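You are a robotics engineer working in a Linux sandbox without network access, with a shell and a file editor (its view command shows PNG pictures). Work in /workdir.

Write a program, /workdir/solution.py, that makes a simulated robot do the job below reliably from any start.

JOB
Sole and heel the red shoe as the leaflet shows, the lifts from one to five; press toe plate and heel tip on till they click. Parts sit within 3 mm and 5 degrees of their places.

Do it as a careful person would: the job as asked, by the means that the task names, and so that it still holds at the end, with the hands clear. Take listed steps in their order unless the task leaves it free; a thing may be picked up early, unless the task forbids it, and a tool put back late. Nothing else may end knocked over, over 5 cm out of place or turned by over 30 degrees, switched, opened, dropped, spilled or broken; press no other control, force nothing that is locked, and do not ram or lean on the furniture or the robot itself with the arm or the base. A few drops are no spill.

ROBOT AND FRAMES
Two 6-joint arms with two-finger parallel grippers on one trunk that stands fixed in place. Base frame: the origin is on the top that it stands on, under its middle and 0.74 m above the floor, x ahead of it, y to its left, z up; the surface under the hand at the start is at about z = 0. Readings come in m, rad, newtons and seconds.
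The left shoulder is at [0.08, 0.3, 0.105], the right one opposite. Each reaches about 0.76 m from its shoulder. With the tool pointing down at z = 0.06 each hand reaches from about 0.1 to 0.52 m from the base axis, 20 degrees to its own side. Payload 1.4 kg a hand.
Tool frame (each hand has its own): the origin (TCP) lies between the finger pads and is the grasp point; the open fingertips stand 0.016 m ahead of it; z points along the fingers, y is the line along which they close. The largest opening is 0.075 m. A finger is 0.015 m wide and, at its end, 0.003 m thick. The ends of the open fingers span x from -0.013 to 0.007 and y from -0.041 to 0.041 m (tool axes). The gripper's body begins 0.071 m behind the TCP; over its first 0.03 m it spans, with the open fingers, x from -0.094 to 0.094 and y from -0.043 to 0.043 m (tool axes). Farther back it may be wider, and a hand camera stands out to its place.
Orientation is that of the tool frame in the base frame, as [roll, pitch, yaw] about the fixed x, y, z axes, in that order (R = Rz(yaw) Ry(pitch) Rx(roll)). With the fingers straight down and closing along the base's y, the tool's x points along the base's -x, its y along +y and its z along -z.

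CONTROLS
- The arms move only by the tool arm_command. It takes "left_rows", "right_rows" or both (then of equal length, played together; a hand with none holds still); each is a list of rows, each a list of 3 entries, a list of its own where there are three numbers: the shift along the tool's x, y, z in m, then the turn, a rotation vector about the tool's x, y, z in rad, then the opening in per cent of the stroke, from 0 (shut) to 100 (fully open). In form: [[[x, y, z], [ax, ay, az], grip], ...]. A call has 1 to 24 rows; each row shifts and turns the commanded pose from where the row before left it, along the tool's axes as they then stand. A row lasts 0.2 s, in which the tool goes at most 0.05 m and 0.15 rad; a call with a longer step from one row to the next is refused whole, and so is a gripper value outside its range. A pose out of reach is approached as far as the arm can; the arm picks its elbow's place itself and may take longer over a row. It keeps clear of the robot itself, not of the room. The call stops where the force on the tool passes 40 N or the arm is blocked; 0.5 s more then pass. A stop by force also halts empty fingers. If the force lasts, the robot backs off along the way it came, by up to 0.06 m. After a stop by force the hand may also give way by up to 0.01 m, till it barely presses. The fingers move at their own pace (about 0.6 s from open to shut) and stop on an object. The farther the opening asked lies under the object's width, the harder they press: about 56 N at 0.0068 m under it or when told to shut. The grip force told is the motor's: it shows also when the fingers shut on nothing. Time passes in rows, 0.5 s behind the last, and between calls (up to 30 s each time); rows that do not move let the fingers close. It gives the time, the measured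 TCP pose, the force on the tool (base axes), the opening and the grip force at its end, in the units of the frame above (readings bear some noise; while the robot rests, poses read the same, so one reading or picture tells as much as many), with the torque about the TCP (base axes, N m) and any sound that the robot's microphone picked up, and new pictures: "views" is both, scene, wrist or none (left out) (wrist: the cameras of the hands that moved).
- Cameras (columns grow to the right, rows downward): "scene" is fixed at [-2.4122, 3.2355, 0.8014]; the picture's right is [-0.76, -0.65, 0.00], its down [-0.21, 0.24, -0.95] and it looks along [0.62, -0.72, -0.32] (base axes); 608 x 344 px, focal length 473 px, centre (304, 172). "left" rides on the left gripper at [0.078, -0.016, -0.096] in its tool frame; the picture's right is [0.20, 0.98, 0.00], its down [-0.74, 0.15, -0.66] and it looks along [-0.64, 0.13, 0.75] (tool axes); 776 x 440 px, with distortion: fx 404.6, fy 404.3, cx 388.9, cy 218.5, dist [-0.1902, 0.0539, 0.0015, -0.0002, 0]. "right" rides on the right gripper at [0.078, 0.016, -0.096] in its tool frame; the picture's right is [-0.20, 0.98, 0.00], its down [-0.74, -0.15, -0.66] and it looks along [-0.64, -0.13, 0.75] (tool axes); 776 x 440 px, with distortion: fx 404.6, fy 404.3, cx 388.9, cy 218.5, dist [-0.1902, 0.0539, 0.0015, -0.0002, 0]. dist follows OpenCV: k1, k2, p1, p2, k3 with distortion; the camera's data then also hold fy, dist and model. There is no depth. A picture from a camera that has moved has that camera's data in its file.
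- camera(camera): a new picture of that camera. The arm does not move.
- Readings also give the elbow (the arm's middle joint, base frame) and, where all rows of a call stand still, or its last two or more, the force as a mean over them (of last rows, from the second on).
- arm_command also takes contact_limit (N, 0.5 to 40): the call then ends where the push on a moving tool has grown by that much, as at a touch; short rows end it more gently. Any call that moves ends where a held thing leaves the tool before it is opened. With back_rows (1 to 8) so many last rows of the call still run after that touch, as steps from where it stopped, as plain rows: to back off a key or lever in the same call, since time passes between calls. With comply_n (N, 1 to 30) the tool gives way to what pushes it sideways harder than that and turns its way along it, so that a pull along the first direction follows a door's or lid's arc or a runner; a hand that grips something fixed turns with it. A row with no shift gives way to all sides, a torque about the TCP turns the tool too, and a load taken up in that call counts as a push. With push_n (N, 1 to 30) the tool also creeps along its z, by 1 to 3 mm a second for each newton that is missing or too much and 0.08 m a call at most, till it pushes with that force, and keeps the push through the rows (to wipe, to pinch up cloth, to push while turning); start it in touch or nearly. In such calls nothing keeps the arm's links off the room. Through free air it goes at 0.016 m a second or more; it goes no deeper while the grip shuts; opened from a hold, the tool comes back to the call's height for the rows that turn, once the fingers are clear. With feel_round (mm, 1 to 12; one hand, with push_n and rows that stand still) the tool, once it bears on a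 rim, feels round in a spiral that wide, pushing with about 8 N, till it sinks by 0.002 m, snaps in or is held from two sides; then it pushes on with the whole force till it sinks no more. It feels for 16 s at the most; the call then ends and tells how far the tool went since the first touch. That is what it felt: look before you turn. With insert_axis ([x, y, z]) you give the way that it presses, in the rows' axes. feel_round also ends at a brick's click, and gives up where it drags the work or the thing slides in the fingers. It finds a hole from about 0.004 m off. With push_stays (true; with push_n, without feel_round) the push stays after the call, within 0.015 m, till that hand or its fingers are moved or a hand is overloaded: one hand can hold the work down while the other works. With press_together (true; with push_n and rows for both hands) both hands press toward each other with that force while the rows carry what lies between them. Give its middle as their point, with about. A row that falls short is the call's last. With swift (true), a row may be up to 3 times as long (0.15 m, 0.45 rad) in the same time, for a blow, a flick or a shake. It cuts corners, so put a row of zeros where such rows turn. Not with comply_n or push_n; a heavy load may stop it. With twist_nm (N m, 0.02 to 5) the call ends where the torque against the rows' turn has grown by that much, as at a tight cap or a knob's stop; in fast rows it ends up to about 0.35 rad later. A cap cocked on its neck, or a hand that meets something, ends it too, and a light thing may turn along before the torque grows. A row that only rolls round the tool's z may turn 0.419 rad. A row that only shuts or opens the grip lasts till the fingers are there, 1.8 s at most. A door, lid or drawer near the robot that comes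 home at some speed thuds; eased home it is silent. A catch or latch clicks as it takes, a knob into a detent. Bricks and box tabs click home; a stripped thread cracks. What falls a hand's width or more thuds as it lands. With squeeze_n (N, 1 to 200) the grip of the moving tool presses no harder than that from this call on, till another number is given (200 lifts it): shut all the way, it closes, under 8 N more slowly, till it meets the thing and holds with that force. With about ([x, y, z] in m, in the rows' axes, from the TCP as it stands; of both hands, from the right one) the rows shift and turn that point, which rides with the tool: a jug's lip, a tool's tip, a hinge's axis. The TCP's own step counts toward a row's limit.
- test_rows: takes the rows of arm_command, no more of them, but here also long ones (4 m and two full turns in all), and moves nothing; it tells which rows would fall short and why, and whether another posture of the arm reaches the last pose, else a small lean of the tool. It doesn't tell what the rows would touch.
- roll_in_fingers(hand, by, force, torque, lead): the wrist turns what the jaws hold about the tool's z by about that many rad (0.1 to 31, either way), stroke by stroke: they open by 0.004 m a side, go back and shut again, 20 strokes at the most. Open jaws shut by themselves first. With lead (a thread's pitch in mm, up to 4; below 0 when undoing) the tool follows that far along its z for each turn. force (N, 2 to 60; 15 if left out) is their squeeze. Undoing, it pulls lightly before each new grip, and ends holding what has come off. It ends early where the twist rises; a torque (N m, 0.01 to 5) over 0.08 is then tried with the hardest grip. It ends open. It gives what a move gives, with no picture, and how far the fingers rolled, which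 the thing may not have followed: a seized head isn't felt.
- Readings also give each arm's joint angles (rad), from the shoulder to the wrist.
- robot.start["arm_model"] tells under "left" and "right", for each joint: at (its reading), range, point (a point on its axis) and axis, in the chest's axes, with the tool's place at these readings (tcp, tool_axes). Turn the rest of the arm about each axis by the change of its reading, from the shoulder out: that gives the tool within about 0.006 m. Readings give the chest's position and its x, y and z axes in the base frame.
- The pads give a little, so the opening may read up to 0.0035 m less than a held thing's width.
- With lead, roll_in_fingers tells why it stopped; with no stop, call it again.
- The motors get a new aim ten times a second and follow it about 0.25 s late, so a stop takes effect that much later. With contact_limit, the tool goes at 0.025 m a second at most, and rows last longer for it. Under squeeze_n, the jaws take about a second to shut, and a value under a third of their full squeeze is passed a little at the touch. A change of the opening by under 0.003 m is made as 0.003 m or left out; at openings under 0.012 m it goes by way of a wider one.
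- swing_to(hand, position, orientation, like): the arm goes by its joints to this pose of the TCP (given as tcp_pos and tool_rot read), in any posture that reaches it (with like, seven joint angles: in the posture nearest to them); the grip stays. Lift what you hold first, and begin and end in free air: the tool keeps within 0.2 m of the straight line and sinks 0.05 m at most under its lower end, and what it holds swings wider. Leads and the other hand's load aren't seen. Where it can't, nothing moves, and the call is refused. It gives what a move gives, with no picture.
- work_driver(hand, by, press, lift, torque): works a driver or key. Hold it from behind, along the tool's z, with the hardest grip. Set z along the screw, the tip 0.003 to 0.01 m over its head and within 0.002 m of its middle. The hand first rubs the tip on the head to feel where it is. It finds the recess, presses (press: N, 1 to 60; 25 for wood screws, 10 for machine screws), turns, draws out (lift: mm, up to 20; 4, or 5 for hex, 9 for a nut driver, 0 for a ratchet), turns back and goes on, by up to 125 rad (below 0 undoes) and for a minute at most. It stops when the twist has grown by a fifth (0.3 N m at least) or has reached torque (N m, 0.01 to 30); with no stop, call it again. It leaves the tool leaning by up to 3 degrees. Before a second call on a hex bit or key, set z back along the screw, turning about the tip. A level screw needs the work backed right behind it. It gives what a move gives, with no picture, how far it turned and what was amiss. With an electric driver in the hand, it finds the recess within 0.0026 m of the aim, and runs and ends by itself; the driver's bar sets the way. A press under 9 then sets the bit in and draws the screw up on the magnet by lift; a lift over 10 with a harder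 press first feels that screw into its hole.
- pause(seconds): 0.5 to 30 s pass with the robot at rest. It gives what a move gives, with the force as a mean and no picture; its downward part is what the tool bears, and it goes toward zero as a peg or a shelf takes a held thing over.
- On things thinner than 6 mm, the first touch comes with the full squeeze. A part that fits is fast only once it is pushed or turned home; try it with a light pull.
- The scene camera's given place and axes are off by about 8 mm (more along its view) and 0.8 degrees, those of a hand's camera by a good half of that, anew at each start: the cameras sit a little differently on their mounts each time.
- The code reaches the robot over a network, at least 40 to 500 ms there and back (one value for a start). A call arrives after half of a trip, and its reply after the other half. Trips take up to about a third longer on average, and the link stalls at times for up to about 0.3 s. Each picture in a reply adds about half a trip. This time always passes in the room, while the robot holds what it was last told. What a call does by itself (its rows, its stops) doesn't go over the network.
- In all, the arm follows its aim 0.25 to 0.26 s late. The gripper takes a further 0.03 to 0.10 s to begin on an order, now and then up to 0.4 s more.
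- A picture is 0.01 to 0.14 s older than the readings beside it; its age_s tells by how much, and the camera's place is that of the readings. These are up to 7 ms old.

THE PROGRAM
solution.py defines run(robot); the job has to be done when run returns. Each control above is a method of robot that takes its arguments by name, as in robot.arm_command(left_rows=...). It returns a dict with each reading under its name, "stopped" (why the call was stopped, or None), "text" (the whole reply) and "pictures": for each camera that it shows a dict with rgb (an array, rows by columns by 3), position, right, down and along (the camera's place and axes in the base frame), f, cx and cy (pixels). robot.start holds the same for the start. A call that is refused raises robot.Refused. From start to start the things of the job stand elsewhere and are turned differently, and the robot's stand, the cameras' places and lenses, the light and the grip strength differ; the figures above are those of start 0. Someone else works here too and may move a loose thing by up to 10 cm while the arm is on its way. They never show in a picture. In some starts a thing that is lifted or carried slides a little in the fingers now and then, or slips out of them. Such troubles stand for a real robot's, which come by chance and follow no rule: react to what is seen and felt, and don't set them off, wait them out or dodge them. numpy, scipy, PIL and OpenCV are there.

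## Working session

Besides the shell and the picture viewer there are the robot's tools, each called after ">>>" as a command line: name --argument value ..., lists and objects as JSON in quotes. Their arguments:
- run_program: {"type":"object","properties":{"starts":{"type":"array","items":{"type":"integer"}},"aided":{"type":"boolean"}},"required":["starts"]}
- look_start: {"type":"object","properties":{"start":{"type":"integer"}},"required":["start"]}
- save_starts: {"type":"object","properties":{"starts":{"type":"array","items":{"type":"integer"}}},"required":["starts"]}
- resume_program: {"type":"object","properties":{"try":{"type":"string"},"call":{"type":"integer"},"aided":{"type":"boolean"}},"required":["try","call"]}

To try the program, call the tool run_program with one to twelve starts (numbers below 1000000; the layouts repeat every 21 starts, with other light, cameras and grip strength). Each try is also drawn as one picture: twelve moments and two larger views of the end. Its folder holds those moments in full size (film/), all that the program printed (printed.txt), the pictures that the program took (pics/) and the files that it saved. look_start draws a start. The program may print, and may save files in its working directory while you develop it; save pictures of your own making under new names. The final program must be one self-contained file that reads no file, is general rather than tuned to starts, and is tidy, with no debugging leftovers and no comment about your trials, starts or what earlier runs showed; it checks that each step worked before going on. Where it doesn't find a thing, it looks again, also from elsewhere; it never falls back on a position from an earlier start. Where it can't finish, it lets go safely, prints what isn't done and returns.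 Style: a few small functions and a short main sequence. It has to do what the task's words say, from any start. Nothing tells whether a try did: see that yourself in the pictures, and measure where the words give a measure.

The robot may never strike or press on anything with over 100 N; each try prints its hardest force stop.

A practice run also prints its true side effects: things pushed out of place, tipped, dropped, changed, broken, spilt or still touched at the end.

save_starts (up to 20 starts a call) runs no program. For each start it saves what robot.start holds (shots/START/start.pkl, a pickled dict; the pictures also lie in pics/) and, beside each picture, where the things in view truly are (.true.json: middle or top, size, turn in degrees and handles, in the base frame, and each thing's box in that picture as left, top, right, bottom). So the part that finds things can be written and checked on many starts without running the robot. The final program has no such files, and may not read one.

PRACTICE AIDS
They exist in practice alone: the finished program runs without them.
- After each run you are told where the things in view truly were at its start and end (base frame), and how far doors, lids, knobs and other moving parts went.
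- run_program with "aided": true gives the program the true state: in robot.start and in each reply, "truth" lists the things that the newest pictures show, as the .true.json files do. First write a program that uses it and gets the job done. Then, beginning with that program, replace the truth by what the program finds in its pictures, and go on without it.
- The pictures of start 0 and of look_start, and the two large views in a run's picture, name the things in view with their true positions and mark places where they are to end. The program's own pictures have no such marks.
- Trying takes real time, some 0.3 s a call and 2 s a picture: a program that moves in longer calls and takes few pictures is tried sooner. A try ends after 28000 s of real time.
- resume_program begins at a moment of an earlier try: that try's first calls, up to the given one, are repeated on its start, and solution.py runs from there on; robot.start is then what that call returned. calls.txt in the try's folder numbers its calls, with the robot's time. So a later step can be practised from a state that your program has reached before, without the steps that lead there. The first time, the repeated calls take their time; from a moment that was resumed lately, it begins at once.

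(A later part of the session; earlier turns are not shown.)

```bash
cd /workdir; cat src/g_job.py
```

```text
# ---------------------------------------------------------------- getting ready

def find_shoe(world):
    arm = world.left
    for pan in (0.4, 0.7, 0.1, 1.0, 0.55, -0.2):
        arm.swing(tucked(np.r_[pan, arm.at[1:5], pan]))
        if world.spot_shoe(arm):
            return
    raise Failed("the red shoe is not to be seen")


def calibrate(world):
    """Fit the cameras to the fingers, find the shoe and look at it from all sides that the work needs."""
    for arm in world.arms:
        for _ in range(3):
            travel(world, arm)
            if world.fit_fingers(arm):
                break
            arm.shift((0, 0, -0.03))
        else:
            raise Failed(f"the {arm.hand} camera does not show the fingers")
    find_shoe(world)
    left, right = world.arms
    for along, yaw, distance in [(0.05, 90, 0.21), (0.13, 60, 0.2), (0.06, 20, 0.22), (0.07, 130, 0.2)]:
        if gaze(world, left, apply(world.shoe.pose, np.array([along, 0, 0.01])), heading(world.shoe.pose) + yaw * DEG, distance):
            world.look(left)
    for part, lean in (TOE_PLATE, 28), (LIFTS[0], 15), (SOLE, -18):
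        travel(world, left, up(0.05) @ world.seat(part) @ part.grip(lean * DEG).pose)
        world.look(left)
    travel(world, left)
    for along, yaw, distance in [(0.14, 140, 0.23), (0.12, 110, 0.22), (0.15, 170, 0.21)]:
        if gaze(world, right, apply(world.shoe.pose, np.array([along, 0, 0.02])), heading(world.shoe.pose) + yaw * DEG, distance):
            world.look(right)
    travel(world, right)


# ---------------------------------------------------------------- finding and taking parts

def use(world, arm):
    """Rest the other arm, out of this one's way."""
    other = world.other(arm)
    if np.abs(other.q - resting(other)).max() > 0.1:
        travel(world, other)


SURVEY = [(0.26, 0), (0.31, 20), (0.19, 25), (0.37, 28), (0.27, 55), (0.41, 8), (0.18, -10), (0.38, 55), (0.3, -28),
          (0.17, 65), (0.3, 85), (0.2, -50)]


def outward(arm, point):
    return np.arctan2(*(point - arm.points[0])[1::-1])


def confirm(world, part):
    """Look at a part where it is expected, from a side where a mere drawing does not pass. Gives the arm that saw it."""
    mark = world.places[part]
    point = mark.pose[:3, 3]
    arm, yaw, distance = world.left, heading(world.shoe.pose) + 60 * DEG, 0.17
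    if point[2] < 0.1:
        arm = world.nearer(point)[0]
        yaw, distance = outward(arm, point), 0.21
    use(world, arm)
    for turn in 20, -20, 50, -50:
        if gaze(world, arm, point, yaw + turn * DEG, distance):
            fit = world.look(arm)[1].get(mark)
            if fit and fit.support > 0.6 and fit.share > 0.5:
                return arm
    world.forget(part)
    return None


def seek(world, part):
    """Look around for a part, first where it was last. Gives the side of it that is seen."""
    hint = world.last.get(part.name, (world.right if part in HEEL_PARTS else world.left).points[0] + (0.26, 0, 0))
    stops = [(arm, arm.points[0] * (1, 1, 0) + reach * np.array([np.cos(pan), np.sin(pan), 0]), 0)
             for arm in world.arms for reach, pan in np.array(SURVEY) * (1, DEG)]
    stops.sort(key=lambda stop: norm(stop[1] - hint))
    if part.name in world.last:
        stops = [(world.nearer(hint)[0], hint * (1, 1, z), turn) for z, turn in [(1, 0), (0, 25), (0, -25)]] + stops
    for arm, point, turn in stops + [(arm, point, 35) for arm, point, _ in stops]:
        use(world, arm)
        if gaze(world, arm, point, outward(arm, point) + turn * DEG, 0.26):
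            votes = Counter()
            if (side := world.spot(arm, part, votes)) and (arm := confirm(world, side)):
                side = part.name in world.last and world.spot(arm, part, votes) or side
                world.lay_out(side)
                return side
    raise Failed(f"the {part.name} is not to be seen")


def ease(world, arm, part, T, width, ample=MM):
    """How freely the hand stands at T and comes down to it: over 0 it can, and at 1 there is ample room."""
    score = 1
    for height, give in (0, 0), (0.015, 0), (0.045, 0.3):
        if score > 0:
            score = min(score, (arm.margin(up(height) @ T) + give) / 0.07 - 1)
    for height, wanted in (0.0025, MM), (0.015, ample), (0.03, ample), (0.045, ample):
        if score > 0:
            score = min(score, clearance(world, arm, up(height) @ T, width, part) / wanted)
    return score


def setting_grips(world, part):
    """The grips in which the left hand can set a part, the best first."""
    over = up(part.entry + 3 * MM) @ world.seat(part)
    return sorted((grip for grip in part.setting_grips() if world.left.margin(over @ grip.pose) > 0.07),
                  key=lambda grip: world.left.margin(over @ grip.pose) < 0.13)


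def options(world, part):
    """Groups of grips with their arm, the best first, and whether the part can be set in them."""
    arms = world.nearer(world.places[part].pose[:3, 3])
    if arms[0] is world.left and part.side > 0:
        yield world.left, setting_grips(world, part), True
    for arm, cant, hold, turn in product(arms, (0, 7, -7, 13, -13, 20, -20), range(len(part.holds)), (0, np.pi)):
        yield arm, [part.grip(lean * DEG, cant * DEG, hold, turn) for lean in (15, 25, 5, -5, -15, 35, -25)], False


def choose_grip(world, part):
    """The arm, grip and opening to take a part with, and whether it can then be set without a new grip."""
    rest = world.places[part].pose
    for arm, grips, direct in options(world, part):
        grips = [grip for grip in grips
                 if all(norm(log(inv(T) @ rest @ grip.pose) / spread(8, 9)) > 1 for T in world.blocked)]
        for gap in 12 * MM, 6 * MM:
            eases = [ease(world, arm, part, rest @ grip.pose, min(grip.width + gap, 0.075)) for grip in grips]
            for k in np.argsort(np.negative(eases), kind="stable"):
                T = rest @ grips[k].pose
                if eases[k] > 0 and arm.reaches(up(0.02) @ T, pose((-0.004, 0, -0.003)) @ T):
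                    return arm, grips[k], min(grips[k].width + gap, 0.075), direct
    raise Failed(f"the {part.name} lies out of reach")


def lift(world, arm):
    """Draw the hand straight up till it is clear."""
    T = arm.tool()
    height = next((h for h in (0.02, 0.035) if clearance(world, arm, up(h) @ T) > 0.004), 0.05)
    arm.go(up(height) @ T, gain=0)


def approach(world, arm, part, grip, opening):
    """Bring the open fingers down round a part, looking on the way."""
    mark = world.places[part]
    wide = min(clearance(world, arm, up(h) @ mark.pose @ grip.pose, 0.075, part) for h in (0.015, 0.045)) > 0.004
    arm.open(0.075 if wide else opening)
    travel(world, arm, up(0.045) @ mark.pose @ grip.pose)
    for step, height in enumerate((0.015, 0.006, 0, 0, 0, 0, 0, 0)):
        if mark not in world.look(arm)[1]:
            world.forget(part)
            raise Missed(f"The {part.name} is not where it was.")
        T = mark.pose @ grip.pose
        if np.abs(log(inv(arm.tool()) @ T) / spread((1.2, 1.2, 0.6), 1.5)).max() < max(1, step - 4):
            return
        if step == 1:
            arm.open(opening)
        if not arm.go(up(height) @ T, gain=0.7 if step else 1, contact_limit=12) and arm.tool()[2, 3] > T[2, 3] + 2.5 * MM:
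            break
    world.blocked.append(T)
    raise Missed(f"Something is in the hand's way at the {part.name}.")


def shut(arm, part, T, grip):
    """Shut the fingers on a part at T; tell whether they hold it."""
    arm.open(0, squeeze_n=10 if part.black else 200)
    if abs(arm.width - grip.width) < 5 * MM:
        grasp = inv(arm.tool()) @ T
        arm.held, arm.span, arm.grasp = part, grip.width, pose((0, -(grasp @ grip.hold)[1, 3], 0)) @ grasp
        arm.grasps = [arm.grasp]
    return arm.held is part


def pick(world, arm, part, grip, opening):
    """Take a part from where it lies."""
    use(world, arm)
    approach(world, arm, part, grip, opening)
    if not shut(arm, part, world.places[part].pose, grip):
        world.blocked.append(arm.tool())
        raise Missed(f"The fingers missed the {part.name}.")
    world.blocked, world.stock = [], [other for other in world.stock if other is not part]
    del world.places[part]
    lift(world, arm)
    world.look(arm)


def let_go(world, arm):
    """Open the fingers a little and draw them up; expect the part where it was."""
    part, T = arm.held, arm.tool() @ arm.grasp
    arm.held = None
    arm.open(arm.width + 8 * MM)
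    lift(world, arm)
    arm.open(0.075)
    return T


def berths(world, lying):
    """Poses for a thing with these points on the bare table, from between the arms outward."""
    grid = product(np.arange(0.14, 0.42, 0.02), np.arange(-0.22, 0.56, 0.02))
    for place in sorted(grid, key=lambda place: norm(np.subtract(place, (0.2, 0.1)))):
        if world.distances(np.array([[*place, 0.005]])) > 0.02:
            poses = [level((*place, 0), yaw) for yaw in np.arange(0, 360, 20) * DEG]
            yield from (T for T in poses if world.distances(apply(T, lying)).min() > 0.015)


def choose_berth(world, arm):
    """The tool's pose for laying the held part down where the left hand then takes it best."""
    part, grips = arm.held, (setting_grips(world, arm.held) or arm.held.setting_grips())[:2]
    tool = part.lying @ inv(arm.grasp)
    excess = max(0., np.pi - tilt(tool) - 33 * DEG)
    tool = pose(turn=excess * unit(np.cross([0, 0, 1], tool[:3, 2]))) @ tool
    points = apply(tool, np.r_[hand_points(round(arm.width, 3))[0], apply(arm.grasp, part.shape.points)])
    tool, best, chosen = up(-points[:, 2].min()) @ tool, 0, None
    for k, T in enumerate(berths(world, apply(part.lying, part.shape.points[::4]))):
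        score = ease(world, arm, part, T @ tool, arm.width + 8 * MM, 8 * MM)
        if score > best:
            taking = max(ease(world, world.left, part, T @ part.lying @ grip.pose, grip.width + 12 * MM, 8 * MM)
                         for grip in grips)
            score = min(score, max(taking, 0.01))
        if score > best and arm.reaches(up(0.04) @ T @ tool, T @ tool):
            best, chosen = score, T @ tool
        if best > max(1 - (k + 1) / 400, 0.01 * (k < 1000)):
            break
    if chosen is None:
        raise Failed(f"there is no room to lay the {part.name} down")
    return chosen


def set_down(world, arm):
    """Lay the held part on the table."""
    use(world, arm)
    part, T = arm.held, choose_berth(world, arm)
    travel(world, arm, up(0.04) @ T)
    world.look(arm)
    arm.go(up(0.008) @ T, gain=1)
    arm.shift((0, 0, -0.016), pace=0.002, contact_limit=5)
    world.place(part, let_go(world, arm))
    world.look(arm)


def choose_meeting(world, giver, taker):
    """The giver's pose for holding its part up between the arms, and the taker's grip on the part's other side."""
    part, tool = giver.held.other, inv(giver.grasp @ giver.held.overturned())
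    grips = [part.grip(lean * DEG, 0, hold, turn) for lean, hold, turn in product((5, 20), range(len(part.holds)), (0, np.pi))]
    grips = [grip for grip in grips if finger_shape(giver.width).distances(
        apply(inv(tool) @ up(-0.004) @ grip.pose, hand_points(round(grip.width, 3))[0])).min() > 0.005]
    places = [level((0.25, 0, 0.28), yaw * DEG) @ pose(turn=(-np.sign(taker.points[0, 1]) * np.pi / 2, 0, 0))
              @ pose(turn=(0, 0, roll * DEG)) for yaw, roll in product((0, -20, 20), range(0, 360, 20))]
    places = [T for T in places if giver.margin(T @ tool) > 0.1 and clearance(world, giver, T @ tool) > 0.01]
    choices = [(min(giver.margin(T @ tool), taker.margin(T @ grip.pose), taker.margin(T @ up(0.06) @ grip.pose)), T, grip)
               for T, grip in product(places, grips) if clearance(world, taker, T @ grip.pose) > 0.01]
    margin, T, grip = max(choices, key=lambda choice: choice[0], default=(0, None, None))
    if margin < 0.1:
        raise Missed(f"The hands cannot pass the {part.name} in this grip.")
    return T @ tool, grip


def turn_over(world, giver):
    """Pass the held part to the other hand, which takes it from its other side. Gives that arm."""
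    taker, part = world.other(giver), giver.held.other
    T, grip = choose_meeting(world, giver, taker)
    travel(world, giver, T)
    world.place(part, giver.tool() @ giver.grasp @ giver.held.overturned(), 3, 2)
    mark = world.places[part]
    away = 0.06 * mark.pose[:3, 2]
    try:
        travel(world, taker, pose(away) @ mark.pose @ grip.pose)
        for height in 0.025, 0.008, -0.002, -0.002:
            world.look(taker)
            taker.go(mark.pose @ up(height) @ grip.pose, contact_limit=10)
    finally:
        del world.places[part]
    if not shut(taker, part, mark.pose, grip):
        taker.open(0.075)
        taker.shift(away)
        raise Missed(f"The fingers missed the {part.name}.")
    giver.held = None
    giver.open(0.075)
    giver.shift(-away)
    taker.shift(away)
    return taker


# ---------------------------------------------------------------- setting parts

def miss(world, part, T):
    """How far a part at T lies beside its seat, how far over it at its pins, and how far over or under it anywhere."""
    points = np.r_[part.pins[:2], part.face]
    off = apply(inv(world.seat(part)) @ T, points) - points
    return norm(off[:, :2], axis=1).max(), off[:2, 2].max(), np.abs(off[:, 2]).max()


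def align(world, part, aim, turns, **options):
    """Bring the held part to a pose relative to its seat, looking after each move; tell how it misses the seat."""
    arm = world.left
    for _ in range(turns):
        arm.go(world.seat(part) @ aim @ inv(arm.grasp), **options)
        world.look(arm)
        beside, _, over = miss(world, part, arm.tool() @ arm.grasp @ inv(aim))
        if (beside < 0.6 * MM and over < 1.3 * MM) or arm.force[2] > 15:
            break
    return miss(world, part, arm.tool() @ arm.grasp)


def thread(world, part):
    """Get the held part on to its pins, trying a little to each side if it stops on them."""
    for x, y in np.array([(0, 0), (0, 0), (0, 1), (0, -1), (1, 0), (-1, 0), (0, 2), (0, -2)]) * 0.8 * MM:
        align(world, part, pose((x, y, part.entry + 0.002)), 7)
        _, height, _ = align(world, part, pose((x, y, part.entry - 0.004)), 1, gain=0.3, pace=0.002)
        if click(world.left) if part.clicks and height < part.entry - 0.0012 else height < part.entry - 0.0022:
            return True
        align(world, part, up(part.entry + 0.006), 1, gain=0.3)
    return False


def click(arm):
    """Press down ever harder till a click is heard, then ease off; tell whether there was one."""
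    arm.heard = ""
    for force in 14, 22, 30:
        if "snap" not in arm.heard:
            arm.press(force)
    arm.press(2)
    return "snap" in arm.heard


def lower(world, part):
    """Lower the held part the rest of the way; raise it and try again while it is seen to stop on a rim."""
    for attempt in range(5):
        align(world, part, up(part.rim + 0.002), 1, gain=0.3, pace=0.004, contact_limit=12)
        if part not in LIFTS:
            align(world, part, up(part.rim + 0.002), 3, contact_limit=12)
        beside, _, over = align(world, part, up(part.rim / 4), 1, gain=0.3, pace=0.002)
        if part in LIFTS or over < 0.75 * part.rim or beside < (0.7 + 0.1 * attempt) * MM:
            return


def insert(world, part):
    """Bring the held part over its seat, lower it on to it and let it go; tell whether it is home."""
    arm = world.left
    travel(world, arm, up(part.entry + 0.018) @ world.seat(part) @ inv(arm.grasp))
    world.look(arm)
    align(world, part, up(part.entry + 0.006), 1, gain=1)
    if part is HEEL_TIP:
        arm.open(0, squeeze_n=200)
        world.look(arm)
    if part is not CORK and not thread(world, part):
        set_down(world, arm)
        world.forget(part)
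        return False
    if not part.clicks:
        lower(world, part)
    let_go(world, arm)
    return inspect(world, part) or part.clicks or nudge(world, part)


def inspect(world, part):
    """Tell whether a part that was just let go sits in its seat; if not, expect it where it seems to be."""
    arm = world.left
    view = world.snap(arm)
    whole = Shape().add(world.shoe.shape, np.eye(4)).add(part.shape, part.seat)
    fit = view.track(whole, inv(arm.camera()) @ world.shoe.pose, 2 * world.doubt(arm, world.shoe))
    if fit.support > 0.55:
        world.note(arm, {world.shoe: fit})
    fit, _ = view.check(part.shape, inv(arm.camera()) @ world.seat(part), spread((0.5, 0.5, 0.3), (0.3, 0.3, 1)), spread(2, 4))
    world.place(part, arm.camera() @ fit.pose, 3)
    return fit.support > 0.55 and seated(world, part)


def seated(world, part):
    beside, _, over = miss(world, part, world.places[part].pose)
    return beside < 2 * MM and over < 1.5 * MM


def push_edge(world, part):
    """With shut fingers, push the edge of a part that stands out over the rim of its hollow inward."""
    arm, edge = world.left, (part.shape.slants > 0) & (np.abs(part.shape.points[:, 0]) < 0.04)
    points, sides = part.shape.points[edge], part.shape.walls[edge]
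    off = apply(inv(world.seat(part)) @ world.places[part].pose, points) - points
    k = np.argmax((off * sides).sum(1) + off[:, 2] / 2)
    rim = world.seat(part) @ pose(points[k] + (0, 0, part.rim))
    grip = max(part.setting_grips(), key=lambda grip: min(arm.margin(up(0.02) @ rim @ grip.pose), 0.1))
    tip = np.abs(sides[k] @ grip.hold[:3, :2]) @ (5.5 * MM, 2.8 * MM)
    travel(world, arm, rim @ pose((tip + 0.009) * sides[k] + (0, 0, 0.04)) @ grip.pose)
    arm.open(0)
    for out, height in (0.009, 0.006), (0.009, 0), (0.009, 0), (0.004, 0), (0.001, 0), (-0.002, 0):
        world.look(arm)
        arm.go(rim @ pose((tip + out) * sides[k] + (0, 0, height)) @ grip.pose, pace=0.002, contact_limit=12)
    lift(world, arm)
    arm.open(0.075)
    travel(world, arm, up(0.02) @ world.seat(part) @ grip.pose)


def nudge(world, part):
    """Work a part that lies askew on the rim of its hollow into it; tell whether it is home."""
    for _ in range(3 if part in (SHANK, CORK) else 0):
        beside, _, over = miss(world, part, world.places[part].pose)
        if max(beside, over) > 7 * MM:
            break
        push_edge(world, part)
        if inspect(world, part):
            return True
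    return False


def locate(world, part):
    """The side of a part that lies up, once it has been seen where it is."""
    for side in part, part.other:
        if side in world.places and confirm(world, side):
            return side
    return seek(world, part)


def advance(world, part):
    """Find the part and take the next step with it; tell whether it is home."""
    side = locate(world, part)
    if side is part and ((seated(world, part) and not part.clicks) or nudge(world, part)):
        return True
    arm, grip, opening, direct = choose_grip(world, side)
    pick(world, arm, side, grip, opening)
    if direct:
        return insert(world, part)
    set_down(world, arm if side is part else turn_over(world, arm))
    return False


def recover(world):
    """After a miss or a slip: lay down what is still held, note where to look for the rest, and get the hands clear."""
    for arm in world.arms:
        if arm.held and arm.width > 2 * MM:
            arm.grasps, arm.span = [], arm.width
            with suppress(Failed):
                set_down(world, arm)
        if arm.held:
            world.last[arm.held.name], arm.held = (arm.tool() @ arm.grasp)[:3, 3], None
        if clearance(world, arm, arm.tool()) < 0.012:
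            if not arm.opening:
                arm.open(arm.width + 8 * MM)
            lift(world, arm)
        arm.open(0.075)


def fit_part(world, part):
    for _ in range(12):
        try:
            if advance(world, part):
                return world.join(part)
        except Missed as trouble:
            print(trouble)
            recover(world)
    raise Failed(f"the {part.name} could not be set")


def run(robot):
    world = World(robot)
    try:
        calibrate(world)
        locate(world, LIFTS[0])
        for part in PARTS:
            fit_part(world, part)
    except (Failed, robot.Refused) as trouble:
        print(f"Stopped: {trouble}. Not done: {', '.join(part.name for part in world.loose)}.")
    with suppress(Failed, robot.Refused):
        recover(world)
        for arm in world.arms:
            travel(world, arm)
```

```bash
cd /workdir; cat src/z_dev.py; cat lost.py; cat t_see2.py; cat res.sh; cat ed.py; cat ex10.py; cat ex11.py
```

```text
# ================================================================ development only
import pickle as _pickle, time as _time, traceback as _tb
np.set_printoptions(precision=2, suppress=True, linewidth=220)
def _sh():
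    x = _D.world.shoe.pose[0, 3]
    return level([min((.3414, .2914, .3164, .3664, .3914), key=lambda v: abs(v - x)), .2072, .1187], -90 * DEG)
_D = SimpleNamespace(n=0, log=[], truth={}, t0=_time.process_time(), save=True, rt=0, loud=False, inject=0, rng=None, moving=False, drops=0)
def _inject(kw):
    key = next(k for k in kw if k.endswith('_rows')); rows = kw[key]
    if _D.moving and rows[0][2] == 0 and _D.moving.held and _D.drops > 0 and _D.rng.random() < _D.inject:
        k = int(_D.rng.integers(1, len(rows) + 1)); z = [0, 0, 0]; _D.drops -= 1
        kw[key] = rows[:min(k, 20)] + [r[:2] + [100] for r in rows[min(k, 20):][:1]] + [[z, z, 100], [z, z, 0]]
        _say('INJECT', _D.moving.held.name, k, len(rows))
def _md(v): return np.r_[v[:3] / MM, v[3:] / DEG].round(1)
def _tpart(x):
    n = x['name']
    if n == 'heel lift': return LIFTS[int(np.argmin(np.abs(np.array([.05, .048, .046, .043, .041]) - x['size'][1])))]
    return {'cork filler': CORK, 'leather sole': SOLE, 'rubber heel tip': HEEL_TIP, 'shank': SHANK, 'toe plate': TOE_PLATE}.get(n)
def _say(*a):
    s = f"[{_D.n} {_D.rt:.0f}s] " + ' '.join(map(str, a))
    with open('log.txt', 'a') as h: h.write(s + '\n')
    if _D.loud: print(s)
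def print(*a, _p=print):
    _p(*a)
    if not _D.loud:
        with open('log.txt', 'a') as h: h.write('>>>> ' + ' '.join(map(str, a)) + '\n')
class _Robot:
    def __init__(s, r): s.r = r; s.start = r.start; s.Refused = r.Refused; _D.log.append(('start', {}, r.start))
    def __getattr__(s, name):
        def call(**kw):
            if name == 'arm_command' and _D.inject: _inject(kw)
            rep = getattr(s.r, name)(**kw); _D.n += 1; _D.rt = rep.get('time', _D.rt)
            keep = {k: v for k, v in rep.items() if k != 'pictures'}
            keep['pictures'] = {c: {k: v for k, v in p.items() if k != 'rgb'} for c, p in rep.get('pictures', {}).items()}
            _D.log.append((name, kw, keep))
            if rep.get('truth'): _D.truth = {_tpart(x): x for x in rep['truth'] if _tpart(x)}
            odd = [l for l in rep['text'].split('\n') if not l.startswith(('stopped in', 'time', 'left_', 'right_', 'chest', 'left joints', 'right joints', 'truth', 'stops so far', 'head pan')) and 'joints allow' not in l and 'hardest press' not in l]
            if name not in ('camera', 'test_rows') and (odd or rep['stopped']): _say('   !!', str(rep['stopped'])[:75], odd)
            return rep
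        return call
def _overlay(view, items, name):
    if not _D.save: return
    im = view.rgb.astype(np.uint8)[:, :, ::-1].copy()
    for shape, T, B in items:
        keep = view.blockers; view.blockers = [b for b in keep if b[0] is not shape]
        p, n = view.edges(shape, T, B); view.blockers = keep
        if not len(p): continue
        uv = project(apply(T, p)); d, f = view.measure(uv, n, 2)
        for u, dd, ff in zip(uv, d, f):
            cv2.circle(im, tuple(np.rint(u * 16).astype(int)), 10, (0, 255, 0) if ff * np.exp(-(dd / 1.2) ** 2) > .3 else (255, 0, 255), -1, cv2.LINE_AA, 4)
    cv2.imwrite(f'o{_D.n:03d}.jpg', im, [cv2.IMWRITE_JPEG_QUALITY, 88])
def _name(world, m): return 'shoe' if m is world.shoe else next((p.name.replace(' ', '')[:5] + '~' * (p.side < 0) for p, k in world.places.items() if k is m), '?')
_look, _held, _note = World.look, World.fit_held, World.note
def _look2(world, arm):
    _D.world = world; view, fits = _look(world, arm); eye = inv(arm.camera())
    items = [(m.shape, f.pose, []) for m, f in fits.items()] + ([(arm.held.shape, inv(arm.mount) @ arm.grasp, [])] if arm.held else [])
    _overlay(view, items, '')
    s = ' '.join(f"{_name(world, m)}:{f.support:.2f}/{f.share:.1f}" for m, f in fits.items())
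    extra = ''
    if arm.held:
        p = arm.held; e = log(inv(world.shoe.pose @ p.seat) @ arm.tool() @ arm.grasp)
        if norm(e[:3]) < .07 and p.side > 0:
            extra = f" seat {_md(e)}"
            if p in _D.truth: extra += f" T{_terr(p)}"
    _say('  look', arm.hand[0], s, 'loc', _md(log(arm.local))[:3], 'F', arm.force, extra)
    return view, fits
def _terr(p):
    _SH = _sh(); x = _D.truth[p]; P = apply(_SH @ p.seat, p.shape.points); m = (P.min(0) + P.max(0)) / 2; d = _SH[:3, :3].T @ (np.array(x['centre']) - m)
    return f"{(d / MM).round(1)} yaw {x['yaw'] + 90:.0f} tilt {x.get('tilt')}"
def _held2(world, view, arm):
    g = arm.grasp; p = arm.held
    try: _held(world, view, arm)
    except Missed:
        _overlay(view, [(p.shape, inv(arm.mount) @ g, [])], ''); _say('  held LOST width', arm.width); raise
    view.blockers.pop(); f = view.refine(p.shape, inv(arm.mount) @ arm.grasp, spread(.01, .01), reaches=(2,)); view.blockers.append((p.shape, f.pose))
    d = _md(log(inv(g) @ arm.grasp))
    if np.abs(d).max() > .25 or f.support < .6: _say(f'  held {f.support:.2f}/{f.share:.1f} moved', d, 'w', arm.width)
World.look, World.fit_held = _look2, _held2
class _P(_pickle.Pickler):
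    def persistent_id(s, o):
        if isinstance(o, _Robot): return ('robot', 0)
        if isinstance(o, Part): return ('part', (PARTS + [p.other for p in PARTS]).index(o))
        if isinstance(o, type) and globals().get(o.__name__) is o: return ('cls', o.__name__)
def _snap(world, f):
    with open(f, 'wb') as h: _P(h, 4).dump(world)
def _load(robot, data):
    import io
    class U(_pickle.Unpickler):
        def persistent_load(s, k): return robot if k[0] == 'robot' else (PARTS + [p.other for p in PARTS])[k[1]] if k[0] == 'part' else globals()[k[1]]
    w = U(io.BytesIO(data)).load()
    if not hasattr(w, 'stock'): w.stock = [p for p in w.loose if p in w.places]
    return w
def _trace(name, show=None):
    f = globals()[name]
    def g(world, *a, **k):
        if name in ('insert', 'pick', 'fit_part') and _D.save: _snap(world, f'state_{_D.n}_{name}.pkl')
        _say(name, *[getattr(x, 'name', getattr(x, 'hand', '')) + '~' * (getattr(x, 'side', 1) < 0) for x in a])
        r = f(world, *a, **k)
        if show: show(world, a, r)
        return r
    globals()[name] = g
def _ins(world, a, r):
    p = a[0]
    _say('  inspected', p.name, r, _md(log(inv(world.seat(p)) @ world.places[p].pose)), _terr(p) if p in _D.truth else '')
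for _n in 'calibrate fit_part seek pick set_down turn_over insert let_go recover'.split(): _trace(_n)
for _n in 'confirm thread lower push_edge advance'.split(): _trace(_n, lambda w, a, r, n=_n: _say('  ', n, '->', r))
_trace('inspect', _ins)
_trace('choose_berth', lambda w, a, r: _say('  berth', _md(log(r @ a[0].grasp))))
_trace('choose_grip', lambda w, a, r: _say('  grip', r[0].hand, 'tilt', round(180 - tilt(r[1].pose) / DEG), _md(log(r[1].hold)), r[2:], 'at', _md(log(w.places[a[0]].pose))))
_check = View.check
def _check2(view, shape, T, tight, wide, *a):
    fit, moved = _check(view, shape, T, tight, wide, *a)
    _D.fit = fit
    if moved or not view.blockers[0][0] or fit.support < .6 or _D.insp: _say(f'    check {fit.support:.2f}/{fit.share:.1f}', moved, _md(log(inv(T) @ fit.pose)))
    if _D.insp: _overlay(view, [(shape, fit.pose, [])], '')
    return fit, moved
View.check = _check2
_D.insp = False
_inspect = inspect
def inspect(world, part):
    _D.insp = True
    try: return _inspect(world, part)
    finally: _D.insp = False
_swing = Arm.swing
def _swing2(arm, *a, **k):
    _D.moving = arm
    try: return _swing(arm, *a, **k)
    finally: _D.moving = False
Arm.swing = _swing2
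_seek = seek
def seek(world, part):
    r = _seek(world, part); x = _D.truth.get(part, {})
    _say('  FOUND', part.name, r.side, _md(log(world.places[r].pose)), 'truth', x.get('centre'), x.get('tilt'))
    return r
_run = run
def run(robot):
    try: _run(_Robot(robot))
    except Exception: _tb.print_exc(); print(_tb.format_exc())
    finally:
        print('cpu', round(_time.process_time() - _D.t0))
        if _D.save: _pickle.dump(_D.log, open('log.pkl', 'wb'))
# the pictures in which a lost part was sought, with its true place
from new import *
import re
exec(open('src/z_dev.py').read())
_D.save=False
import builtins;print=builtins.print
class R:
    def test_rows(s,**k): return {'text':''}
def events(run):
    r=Run(run);L=open(r.dir+'/log.txt').read().split('\n');out=[];cur=None
    st=sorted((int(re.search(r'state_(\d+)_',f).group(1)),f) for f in glob.glob(r.dir+'/state_*'))
    for l in L:
        m=re.match(r'\[(\d+) \d+s\] seek (.*)',l)
        if m and int(m.group(1))>45: cur=dict(run=run,n=int(m.group(1)),part=m.group(2).strip(),calls=[],found=False);out.append(cur)
        elif re.match(r'\[\d+ \d+s\] (choose_grip|recover|advance)',l): cur=None
        elif cur is not None:
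            m=re.match(r'\[(\d+) \d+s\]   look',l)
            if m: cur['calls'].append(int(m.group(1)))
            if 'FOUND' in l: cur['found']=True
    for e in out:
        e['state']=min(st,key=lambda s:abs(s[0]-e['n']))[1];e['truth']=None
        for n in e['calls']:
            for x in r.log[n][2].get('truth') or []:
                if tpart(x) and tpart(x).name==e['part']: e['truth']=x
    return out
def load(e):
    w=_load(R(),open(e['state'],'rb').read());p=next(p for p in PARTS if p.name==e['part'])
    w.places.pop(p,None);w.places.pop(p.other,None);w.last.setdefault(p.name,np.zeros(3))
    return w,p
def view_at(r,w,n):
    h=r.log[n][1]['camera'];arm=getattr(w,h);k=max(i for i in range(n) if r.log[i][0]=='arm_command')
    arm.local=np.eye(4);arm.held=None;arm.read(r.log[k][2]);arm.robot=Fake({'pictures':{h:r.pic(n)}})
    return w.snap(arm),arm
if __name__=='__main__':
    E=[]
    for run in sys.argv[1:]:
        r=Run(run)
        for e in events(run):
            if not e['truth']: print('no truth',e['run'],e['n'],e['part']);continue
            w,p=load(e);c=np.array(e['truth']['centre']);good=[]
            for n in e['calls']:
                X=apply(inv(camera_pose(next(iter(r.log[n][2]['pictures'].values())))),c)
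                if X[2]<.05 or norm(X)>.36 or len(good)>=6: continue
                v,arm=view_at(r,w,n);X=apply(inv(arm.camera()),c+np.array([(0,0,.004),(.015,0,.004),(-.015,0,.004),(0,.015,.004),(0,-.015,.004)]))
                if v.unblocked(X,[(w.shoe.shape,inv(arm.camera())@w.shoe.pose)]*int(c[2]<.1)).sum()>=4: good.append(n)
            e['good']=good;E.append(e);print(len(E)-1,e['run'],e['n'],e['part'],c,e['truth'].get('tilt'),'found' if e['found'] else 'LOST',len(e['calls']),good)
    pickle.dump(E,open('tmp/lost.pkl','wb'))
from lost import *
E=pickle.load(open('tmp/lost.pkl','rb'));ims=[];runs={}
for i in map(int,sys.argv[1:]):
    e=E[i];r=runs.setdefault(e['run'],None) or Run(e['run']);runs[e['run']]=r
    for n in (e['good']*2)[:2]:
        p=r.pic(n);X=apply(inv(camera_pose(p)),np.array(e['truth']['centre']));u,v=project(X).astype(int).clip(0,(959,539));h=100 if e['part'] not in('sole','shank') else 150
        im=cv2.copyMakeBorder(View(p).rgb.astype(np.uint8)[:,:,::-1],h,h,h,h,0)[v:v+2*h,u:u+2*h][::-1,::-1]
        im=cv2.resize(im,(300,300),interpolation=cv2.INTER_CUBIC);cv2.putText(im,f"{i} {e['part']} {n}",(4,16),0,.55,(0,255,255),2);ims.append(im)
ims+=[0*ims[0]]*(-len(ims)%6)
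cv2.imwrite('tmp/a.jpg',np.vstack([np.hstack(ims[i:i+6]) for i in range(0,len(ims),6)]))
#!/bin/bash
# ./res.sh statefile ex.py : dev build that resumes from a saved world; ex.py defines _go(world)
cd /workdir
python - "$1" <<'PY'
import sys,base64,zlib
d=base64.b64encode(zlib.compress(open(sys.argv[1],'rb').read())).decode()
open('tmp/_state.py','w').write(f'''
import base64 as _b, zlib as _z
def _run(robot):
    _go(_load(robot, _z.decompress(_b.b64decode("{d}"))))
''')
PY
./build.sh dev tmp/_state.py $2
def sub(f,a,b):
    f='/workdir/src/'+f;s=open(f).read(); assert s.count(a)==1,(f,a,s.count(a)); open(f,'w').write(s.replace(a,b))
def between(f,a,b,new):
    f='/workdir/src/'+f;s=open(f).read();i=s.index(a);j=len(s) if b is None else s.index(b,i);open(f,'w').write(s[:i]+new+s[j:])

def _go(world):
    _D.loud=False;_D.world=world;_D.inject=.55;_D.rng=np.random.default_rng(_SEED)
    for part in list(world.loose):
        _D.drops=_DROPS
        try: fit_part(world,part)
        except Failed as e:
            x=_D.truth.get(part,{});print('FAILED',e,x.get('centre'),x.get('tilt'));recover(world)
            if part not in (TOE_PLATE,CORK,HEEL_TIP): break
    print('left',[p.name for p in world.loose])
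_SEED,_DROPS=1,2

def _run(robot):
    world=World(robot);_D.world=world
    _D.rng=np.random.default_rng(int(abs(robot.start['left_tcp_pos'][2])*1e4+robot.start['pictures']['left']['f']*100))
    calibrate(world);locate(world,LIFTS[0]);locate(world,SHANK)
    order=[PARTS[k] for k in _D.rng.permutation([0,1,3,4,5,6,7,8,9])[:6]]+[SOLE]*int(_D.rng.random()<.5)
    for part in order:
        drops=0;lost=False
        for k in range(9):
            try:
                side=locate(world,part)
                x=_D.truth.get(part,{})
                if lost: print('DROP',part.name,'side',side.side,'truth',x.get('centre'),x.get('tilt'),'call',_D.n)
                _snap(world,f'state_{_D.n}_grip.pkl')
                arm, grip, opening, direct = choose_grip(world, side)
                pick(world, arm, side, grip, opening);lost=False
                if drops==2: set_down(world,arm);break
                if not direct:
                    _D.inject,_D.drops=(.3 if drops==0 and side is part else 0),1
                    set_down(world, arm if side is part else turn_over(world, arm));continue
                _D.inject,_D.drops=1,1
                travel(world, arm, up(part.entry + 0.018) @ world.seat(part) @ inv(arm.grasp))
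            except Missed as e:
                _D.inject=0
                if 'slipped' in str(e): drops+=1;lost=True
                else: print(e,_D.n)
                recover(world);_snap(world,f'state_{_D.n}_lost.pkl')
            except Failed as e:
                x=_D.truth.get(part,{});print('FAILED',e,x.get('centre'),x.get('tilt'),'call',_D.n);_D.inject=0;recover(world);break
            _D.inject=0
```

```bash
cd /workdir; cp -r src old_src6; ls runs | tail -12; d=$(ls -d runs/030_*59); grep -n "insert shank" $d/log.txt | head -3; awk '/insert shank/{f=1} f{print; n++} n>60{exit}' $d/log.txt | cut -c1-220
```

```text
027_start30
028_start25
029_start32
029_start36
029_start37
029_start38
030_start39
030_start40
030_start53
030_start57
030_start58
030_start59
33:[49 66s] insert shank
[49 66s] insert shank
[51 71s]   look l shoe:0.90/0.3 loc [0.  0.2 0. ] F [-4.   0.3 -3.4]  seat [-1.5 -4.8 60.5  0.4  0.2 -0.1] T[-0.3 -6.4 60.4] yaw 0 tilt 1
[53 72s]   look l shoe:0.84/0.3 loc [ 0.   0.1 -0. ] F [-2.7 -0.4 -1.1]  seat [ 0.3  1.  50.9 -0.  -0.1 -0. ] T[ 0.7  0.6 50.4] yaw 0 tilt 1
[53 72s] thread shank
[55 73s]     check 0.80/0.6 True [ 0.3  0.   1.5 -0.9 -1.4 -0.2]
[55 73s]   held 0.80/0.6 moved [ 0.3  0.1  1.3 -0.9 -1.1 -0.1] w 0.0146
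[55 73s]   look l shoe:0.83/0.3 loc [-0.  -0.1 -0.1] F [ 1.  -0.3  1.5]  seat [ 0.9  1.3 46.9 -1.  -1.2 -0.1] T[ 0.7  0.6 45.4] yaw 0 tilt 1
[57 75s]   look l shoe:0.86/0.3 loc [-0.  -0.1 -0.1] F [ 5.  -0.2  2.8]  seat [ 1.6 -0.2 45.7 -0.4 -0.5  0. ] T[ 1.7 -0.4 43.4] yaw 0 tilt 1
[59 76s]   look l shoe:0.85/0.3 loc [-0.  -0.1 -0.1] F [ 1.3 -0.7 -0.8]  seat [ 1.6 -0.2 45.8 -0.4 -0.5  0. ] T[ 1.7 -0.4 43.4] yaw 0 tilt 1
[61 77s]   look l shoe:0.86/0.3 loc [-0.  -0.  -0.1] F [0.9 0.2 0.7]  seat [-0.1  0.7 45.6  0.2 -0.   0.2] T[-0.3 -0.4 43.4] yaw 0 tilt 2
[63 78s]   look l shoe:0.83/0.3 loc [-0.   0.  -0.1] F [-3.7 -0.1 -2.5]  seat [-0.1  0.8 44.6  0.1  0.1 -0.2] T[-0.3 -0.4 42.4] yaw 0 tilt 2
[65 79s]   look l shoe:0.83/0.3 loc [ 0.  -0.  -0.1] F [ 0.   0.3 -0.9]  seat [-0.2  0.6 44.7  0.1  0.1 -0.2] T[-0.3 -0.4 42.4] yaw 0 tilt 2
[67 80s]   look l shoe:0.83/0.3 loc [-0.1 -0.2 -0.1] F [ 2.2 -0.7  1.3]  seat [ 0.1  0.2 45.8  0.3  0.  -0.3] T[-0.3 -0.4 43.4] yaw 0 tilt 2
[69 82s]     check 0.83/0.6 True [-0.1  0.1  1.6 -0.4  1.1 -0.2]
[69 82s]   held 0.83/0.6 moved [-0.5  0.   0.1  0.5  2.6  0.1] w 0.0146
[69 82s]   look l shoe:0.84/0.3 loc [-0.1 -0.3 -0.3] F [2.4 0.6 7. ]  seat [-0.4 -2.2 41.6  0.7  2.4  0. ] T[ 0.7 -2.4 39.4] yaw 0 tilt 5
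[71 83s]   look l shoe:0.85/0.3 loc [0.1 0.1 0. ] F [-3.6 -1.3 -2.9]  seat [-0.1 -1.  47.  -0.   0.5  0.4] T[ 0.7 -1.4 44.4] yaw 0 tilt 3
[73 84s]   look l shoe:0.83/0.3 loc [0.1 0.1 0. ] F [-3.2 -0.4 -2.6]  seat [-0.1 -0.6 44.1 -0.1  0.2 -0.1] T[ 0.7 -1.4 41.4] yaw 0 tilt 2
[75 85s]   look l shoe:0.87/0.3 loc [0.1 0.1 0.1] F [-0.8 -0.3 -1.9]  seat [ 0.  -0.3 44.6 -0.   0.1 -0.1] T[ 0.7 -1.4 42.4] yaw 0 tilt 2
[77 87s]   look l shoe:0.85/0.3 loc [0.1 0.1 0.1] F [ 2.7 -1.   2. ]  seat [-0.  -0.2 40.9 -0.1  0.1 -0. ] T[ 0.7 -1.4 38.4] yaw 0 tilt 2
[79 88s]   look l shoe:0.86/0.3 loc [ 0.   0.2 -0. ] F [-3.7 -0.7 -3.2]  seat [-0.4  0.8 50.2  0.2  0.1 -0. ] T[ 0.7 -0.4 48.4] yaw 0 tilt 2
[81 89s]   look l shoe:0.86/0.3 loc [0.1 0.  0.1] F [ 3.2 -0.9  2.7]  seat [-0.1 -0.7 44.6 -0.2 -0.  -0. ] T[ 0.7 -1.4 42.4] yaw 0 tilt 2
[83 90s]   look l shoe:0.84/0.3 loc [ 0.  -0.1  0. ] F [-0.4 -0.2  1.1]  seat [ 0.3  0.2 45.   0.  -0.2 -0. ] T[ 0.7 -0.4 42.4] yaw 0 tilt 2
[85 92s]   look l shoe:0.83/0.3 loc [ 0. -0.  0.] F [-0.4  0.5  1.5]  seat [ 0.3  0.2 45.   0.  -0.2 -0. ] T[ 0.7 -0.4 42.4] yaw 0 tilt 2
[87 93s]   look l shoe:0.85/0.3 loc [-0.1 -0.2 -0.1] F [-3.4  1.1 -1.7]  seat [ 0.9  1.7 45.7  0.1 -0.1 -0.1] T[ 0.7  1.6 43.4] yaw 0 tilt 2
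[89 94s]   look l shoe:0.86/0.3 loc [-0.1 -0.1 -0.1] F [ 1.3 -0.3  0.7]  seat [ 1.   1.8 45.8  0.1 -0.1 -0. ] T[ 0.7  1.6 43.4] yaw 0 tilt 2
[91 95s]   look l shoe:0.83/0.3 loc [0.1 0.1 0. ] F [2.1 0.3 0.8]  seat [ 0.1  1.3 44.2 -0.2 -0.1  0.1] T[ 0.7  0.6 42.4] yaw 0 tilt 2
[93 96s]   look l shoe:0.84/0.3 loc [ 0.1 -0.   0.1] F [2.2 0.1 2. ]  seat [-0.2  0.5 37.4 -0.3 -0.   0. ] T[ 0.7 -0.4 35.4] yaw 0 tilt 2
[93 96s]    thread -> True
[93 96s] lower shank
[95 99s]   look l shoe:0.74/0.4 loc [-0.1 -0.5 -0.2] F [2.3 1.4 4.5]  seat [ 1.  -0.2  7.7  0.   0.1 -0.2] T[ 0.7 -0.4  6.4] yaw 0 tilt 2
[97 100s]   look l shoe:0.74/0.4 loc [-0.  -0.3 -0.2] F [0.3 0.8 6. ]  seat [ 0.9 -0.1  7.2  0.  -0.1 -0. ] T[ 0.7 -0.4  5.4] yaw 0 tilt 2
[99 101s]   look l shoe:0.80/0.3 loc [-0.  -0.3 -0.2] F [ 1.6 -0.4  4.8]  seat [ 0.8 -0.   6.8 -0.  -0.5 -0. ] T[ 0.7 -0.4  5.4] yaw 0 tilt 1
[101 102s]   look l shoe:0.82/0.3 loc [-0.1 -0.3 -0.2] F [-0.7  2.7  6.9]  seat [ 0.8 -0.1  6.7  0.  -0.5 -0. ] T[ 0.7 -0.4  5.4] yaw 0 tilt 1
[103 104s]   look l shoe:0.80/0.3 loc [-0.2 -0.5 -0.5] F [ 0.7  5.7 14.9]  seat [ 0.9 -0.4  6.   0.1 -0.7 -0. ] T[ 0.7 -0.4  5.4] yaw 0 tilt 1
[105 105s]   look l shoe:0.80/0.3 loc [-0.2 -0.3 -0.3] F [-3.7  5.7  7.9]  seat [ 1.  -0.2  6.6 -0.1 -0.6  0. ] T[ 0.7 -0.4  5.4] yaw 0 tilt 1
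[107 106s]   look l shoe:0.82/0.3 loc [-0.1 -0.2 -0.3] F [-2.2  8.1  8.2]  seat [ 0.8 -0.1  6.5  0.  -0.2 -0.1] T[ 0.7 -0.4  5.4] yaw 0 tilt 1
[109 108s]   look l shoe:0.81/0.3 loc [-0.1 -0.1 -0.2] F [0.  4.5 8.4]  seat [ 0.8 -0.1  6.5  0.  -0.2 -0.1] T[ 0.7 -0.4  5.4] yaw 0 tilt 1
[111 109s]   look l shoe:0.82/0.3 loc [ 0.  -0.1 -0.2] F [-2.1  1.   8.2]  seat [ 0.5  0.   6.4 -0.1 -0.2  0. ] T[ 0.7 -0.4  5.4] yaw 0 tilt 1
[113 110s]   look l shoe:0.79/0.3 loc [-0.2 -0.2 -0.4] F [ 0.2  7.4 17. ]  seat [ 0.9 -0.3  5.7 -0.  -0.8  0.2] T[ 0.7 -0.4  5.4] yaw 0 tilt 1
[115 112s]   look l shoe:0.79/0.3 loc [-0.1 -0.2 -0.3] F [-3.1  5.2 10.3]  seat [ 0.8 -0.3  6.  -0.1 -0.8  0.2] T[ 0.7 -0.4  5.4] yaw 0 tilt 1
[117 113s]   look l shoe:0.80/0.3 loc [-0.  -0.1 -0.2] F [-0.3  8.1 11.7]  seat [ 0.7 -0.1  6.4  0.1  0.2 -0.2] T[ 0.7 -0.4  5.4] yaw 0 tilt 1
[119 114s]   look l shoe:0.82/0.3 loc [ 0.  -0.1 -0.2] F [-1.6  3.  12.6]  seat [ 0.5 -0.1  6.2  0.1  0.1 -0.2] T[ 0.7 -0.4  5.4] yaw 0 tilt 1
[121 115s]   look l shoe:0.79/0.3 loc [ 0.  -0.1 -0.2] F [-1.7  2.6 12.5]  seat [ 0.6 -0.1  6.3  0.1  0.1 -0.2] T[ 0.7 -0.4  5.4] yaw 0 tilt 1
[123 117s]   look l shoe:0.78/0.3 loc [-0.1 -0.1 -0.4] F [-1.3  7.1 17.9]  seat [ 0.6 -0.2  5.3 -0.3 -1.   0.3] T[ 0.7 -0.4  5.4] yaw 0 tilt 0
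[123 117s]    lower -> None
[123 117s] let_go left
[126 121s] inspect shank
[127 121s]     check 0.79/0.9 True [-0.4  1.   1.   7.9  0.5  2.5]
[127 121s]   inspected shank False [-0.4  1.   1.   7.9  0.5  2.5] [-0.3 -0.4  2.4] yaw 5 tilt 14
[127 121s] push_edge shank
[130 124s]   look l shoe:0.69/0.6 toepl:0.69/1.3 loc [0.1 0.  0.2] F [ 0.  -0.2  1.7] 
[132 128s]   look l shoe:0.71/0.5 toepl:0.66/1.2 loc [ 0.1 -0.   0.3] F [ 0.4 -1.2  1.3] 
[134 130s]   look l shoe:0.72/0.5 toepl:0.71/1.2 shank:0.51/0.7 loc [-0.  -0.2  0.1] F [-1.3  2.3  1.1] 
[136 131s]   look l shoe:0.72/0.5 toepl:0.68/1.2 shank:0.53/0.9 loc [ 0.2 -0.5  0.5] F [ 3.9 -0.7  2.4] 
[138 133s]   look l shoe:0.70/0.5 toepl:0.66/1.2 shank:0.54/1.0 loc [-0.4 -1.8  0.5] F [-0.7  1.3 -2. ] 
[140 135s]   look l shoe:0.70/0.5 toepl:0.69/1.3 shank:0.56/1.0 loc [-0.3 -2.7  0.7] F [ 6.6 -1.   4.9] 
[144 142s]    !! None ['left hand out of reach, approached as far as the arm can: row 4 (row 4: joint 4 at its end (1 is at the shoulder); short by 0.007 m and 0.017 rad)']
[145 145s]    push_edge -> None
[145 145s] inspect shank
[146 145s]     check 0.83/0.9 True [-0.6  1.3  1.7  8.2 -0.   3.1]
```

```bash
cd /workdir; for d in runs/030_*; do echo == $d; grep -E "insert (shank|cork)|lower ->|inspected (shank|cork)|push_edge" $d/log.txt | cut -c1-170; done
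```

```text
== runs/030_start39
[73 99s] insert shank
[95 118s]    lower -> None
[99 122s]   inspected shank True [ 0.1 -0.2 -0.  -0.  -0.1 -0.2] [-0.3 -0.4  0.4] yaw 0 tilt 0
[117 140s] insert cork filler
[137 157s]    lower -> None
[141 162s]   inspected cork filler True [-0.2  0.1 -0.2 -0.4 -0.  -0.1] [-0.9 -0.6  0.4] yaw 0 tilt 0
[175 196s]    lower -> None
[323 376s]    lower -> None
[399 460s]    lower -> None
[482 553s]    lower -> None
[556 634s]    lower -> None
[625 717s]    lower -> None
== runs/030_start40
[57 80s] insert shank
[89 111s]    lower -> None
[93 116s]   inspected shank True [ 0.2 -0.3  0.   0.  -0.  -0.2] [-0.3 -0.4  0.4] yaw 0 tilt 0
[135 172s] insert cork filler
[147 187s]    lower -> None
[151 192s]   inspected cork filler True [ 0.1 -0.3  0.1  0.2 -0.  -0.1] [ 0.1 -0.6  0.4] yaw 0 tilt 0
[193 237s]    lower -> None
[327 409s]    lower -> None
[402 502s]    lower -> None
[467 590s]    lower -> None
[532 675s]    lower -> None
[593 759s]    lower -> None
== runs/030_start53
[53 70s] insert shank
[75 89s]    lower -> None
[79 93s]   inspected shank True [-0.   0.   0.1 -0.   0.1  0.3] [-0.3 -0.4  0.4] yaw 0 tilt 0
[95 110s] insert cork filler
[105 121s]    lower -> None
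[109 125s]   inspected cork filler True [ 0.1 -0.2  0.1  0.1 -0.   0.1] [0.1 0.4 0.4] yaw 0 tilt 0
[159 169s]    lower -> None
[466 495s]    lower -> None
[537 577s]    lower -> None
[610 658s]    lower -> None
[678 736s]    lower -> None
[752 832s]    lower -> None
== runs/030_start57
[49 78s] insert shank
[89 118s]    lower -> None
[93 123s]   inspected shank True [-0.  -0.3  0.1 -0.  -0.1  0. ] [-0.3 -0.4  0.4] yaw 0 tilt 0
[109 144s] insert cork filler
[123 160s]    lower -> None
[127 164s]   inspected cork filler True [-0.1 -0.2  0.   0.2 -0.1 -0.1] [ 0.1 -0.6  0.4] yaw 0 tilt 0
[161 207s]    lower -> None
== runs/030_start58
[49 81s] insert shank
[75 108s]    lower -> None
[79 114s]   inspected shank True [-0.1 -0.1  0.  -0.   0.   0.2] [-0.3 -0.4  0.4] yaw 0 tilt 0
[99 138s] insert cork filler
[113 154s]    lower -> None
[117 160s]   inspected cork filler True [-0.2  0.4  0.  -0.1 -0.1 -0.1] [0.1 0.4 0.4] yaw 0 tilt 0
[167 217s]    lower -> None
[452 588s]    lower -> None
[528 693s]    lower -> None
[608 797s]    lower -> None
[678 891s]    lower -> None
[756 991s]    lower -> None
== runs/030_start59
[49 66s] insert shank
[123 117s]    lower -> None
[127 121s]   inspected shank False [-0.4  1.   1.   7.9  0.5  2.5] [-0.3 -0.4  2.4] yaw 5 tilt 14
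[127 121s] push_edge shank
[145 145s]    push_edge -> None
[146 145s]   inspected shank False [-0.6  1.3  1.7  8.2 -0.   3.1] [-0.3 -0.4  2.4] yaw 5 tilt 14
[146 145s] push_edge shank
[163 166s]    push_edge -> None
[164 166s]   inspected shank False [-0.8  1.1  2.4  3.6 -1.4  0.7] [-0.3 -0.4  2.4] yaw 5 tilt 14
[164 166s] push_edge shank
[181 188s]    push_edge -> None
[182 188s]   inspected shank False [-0.5  1.1  2.1  6.7 -0.8  2.5] [-0.3 -0.4  2.4] yaw 5 tilt 14
```

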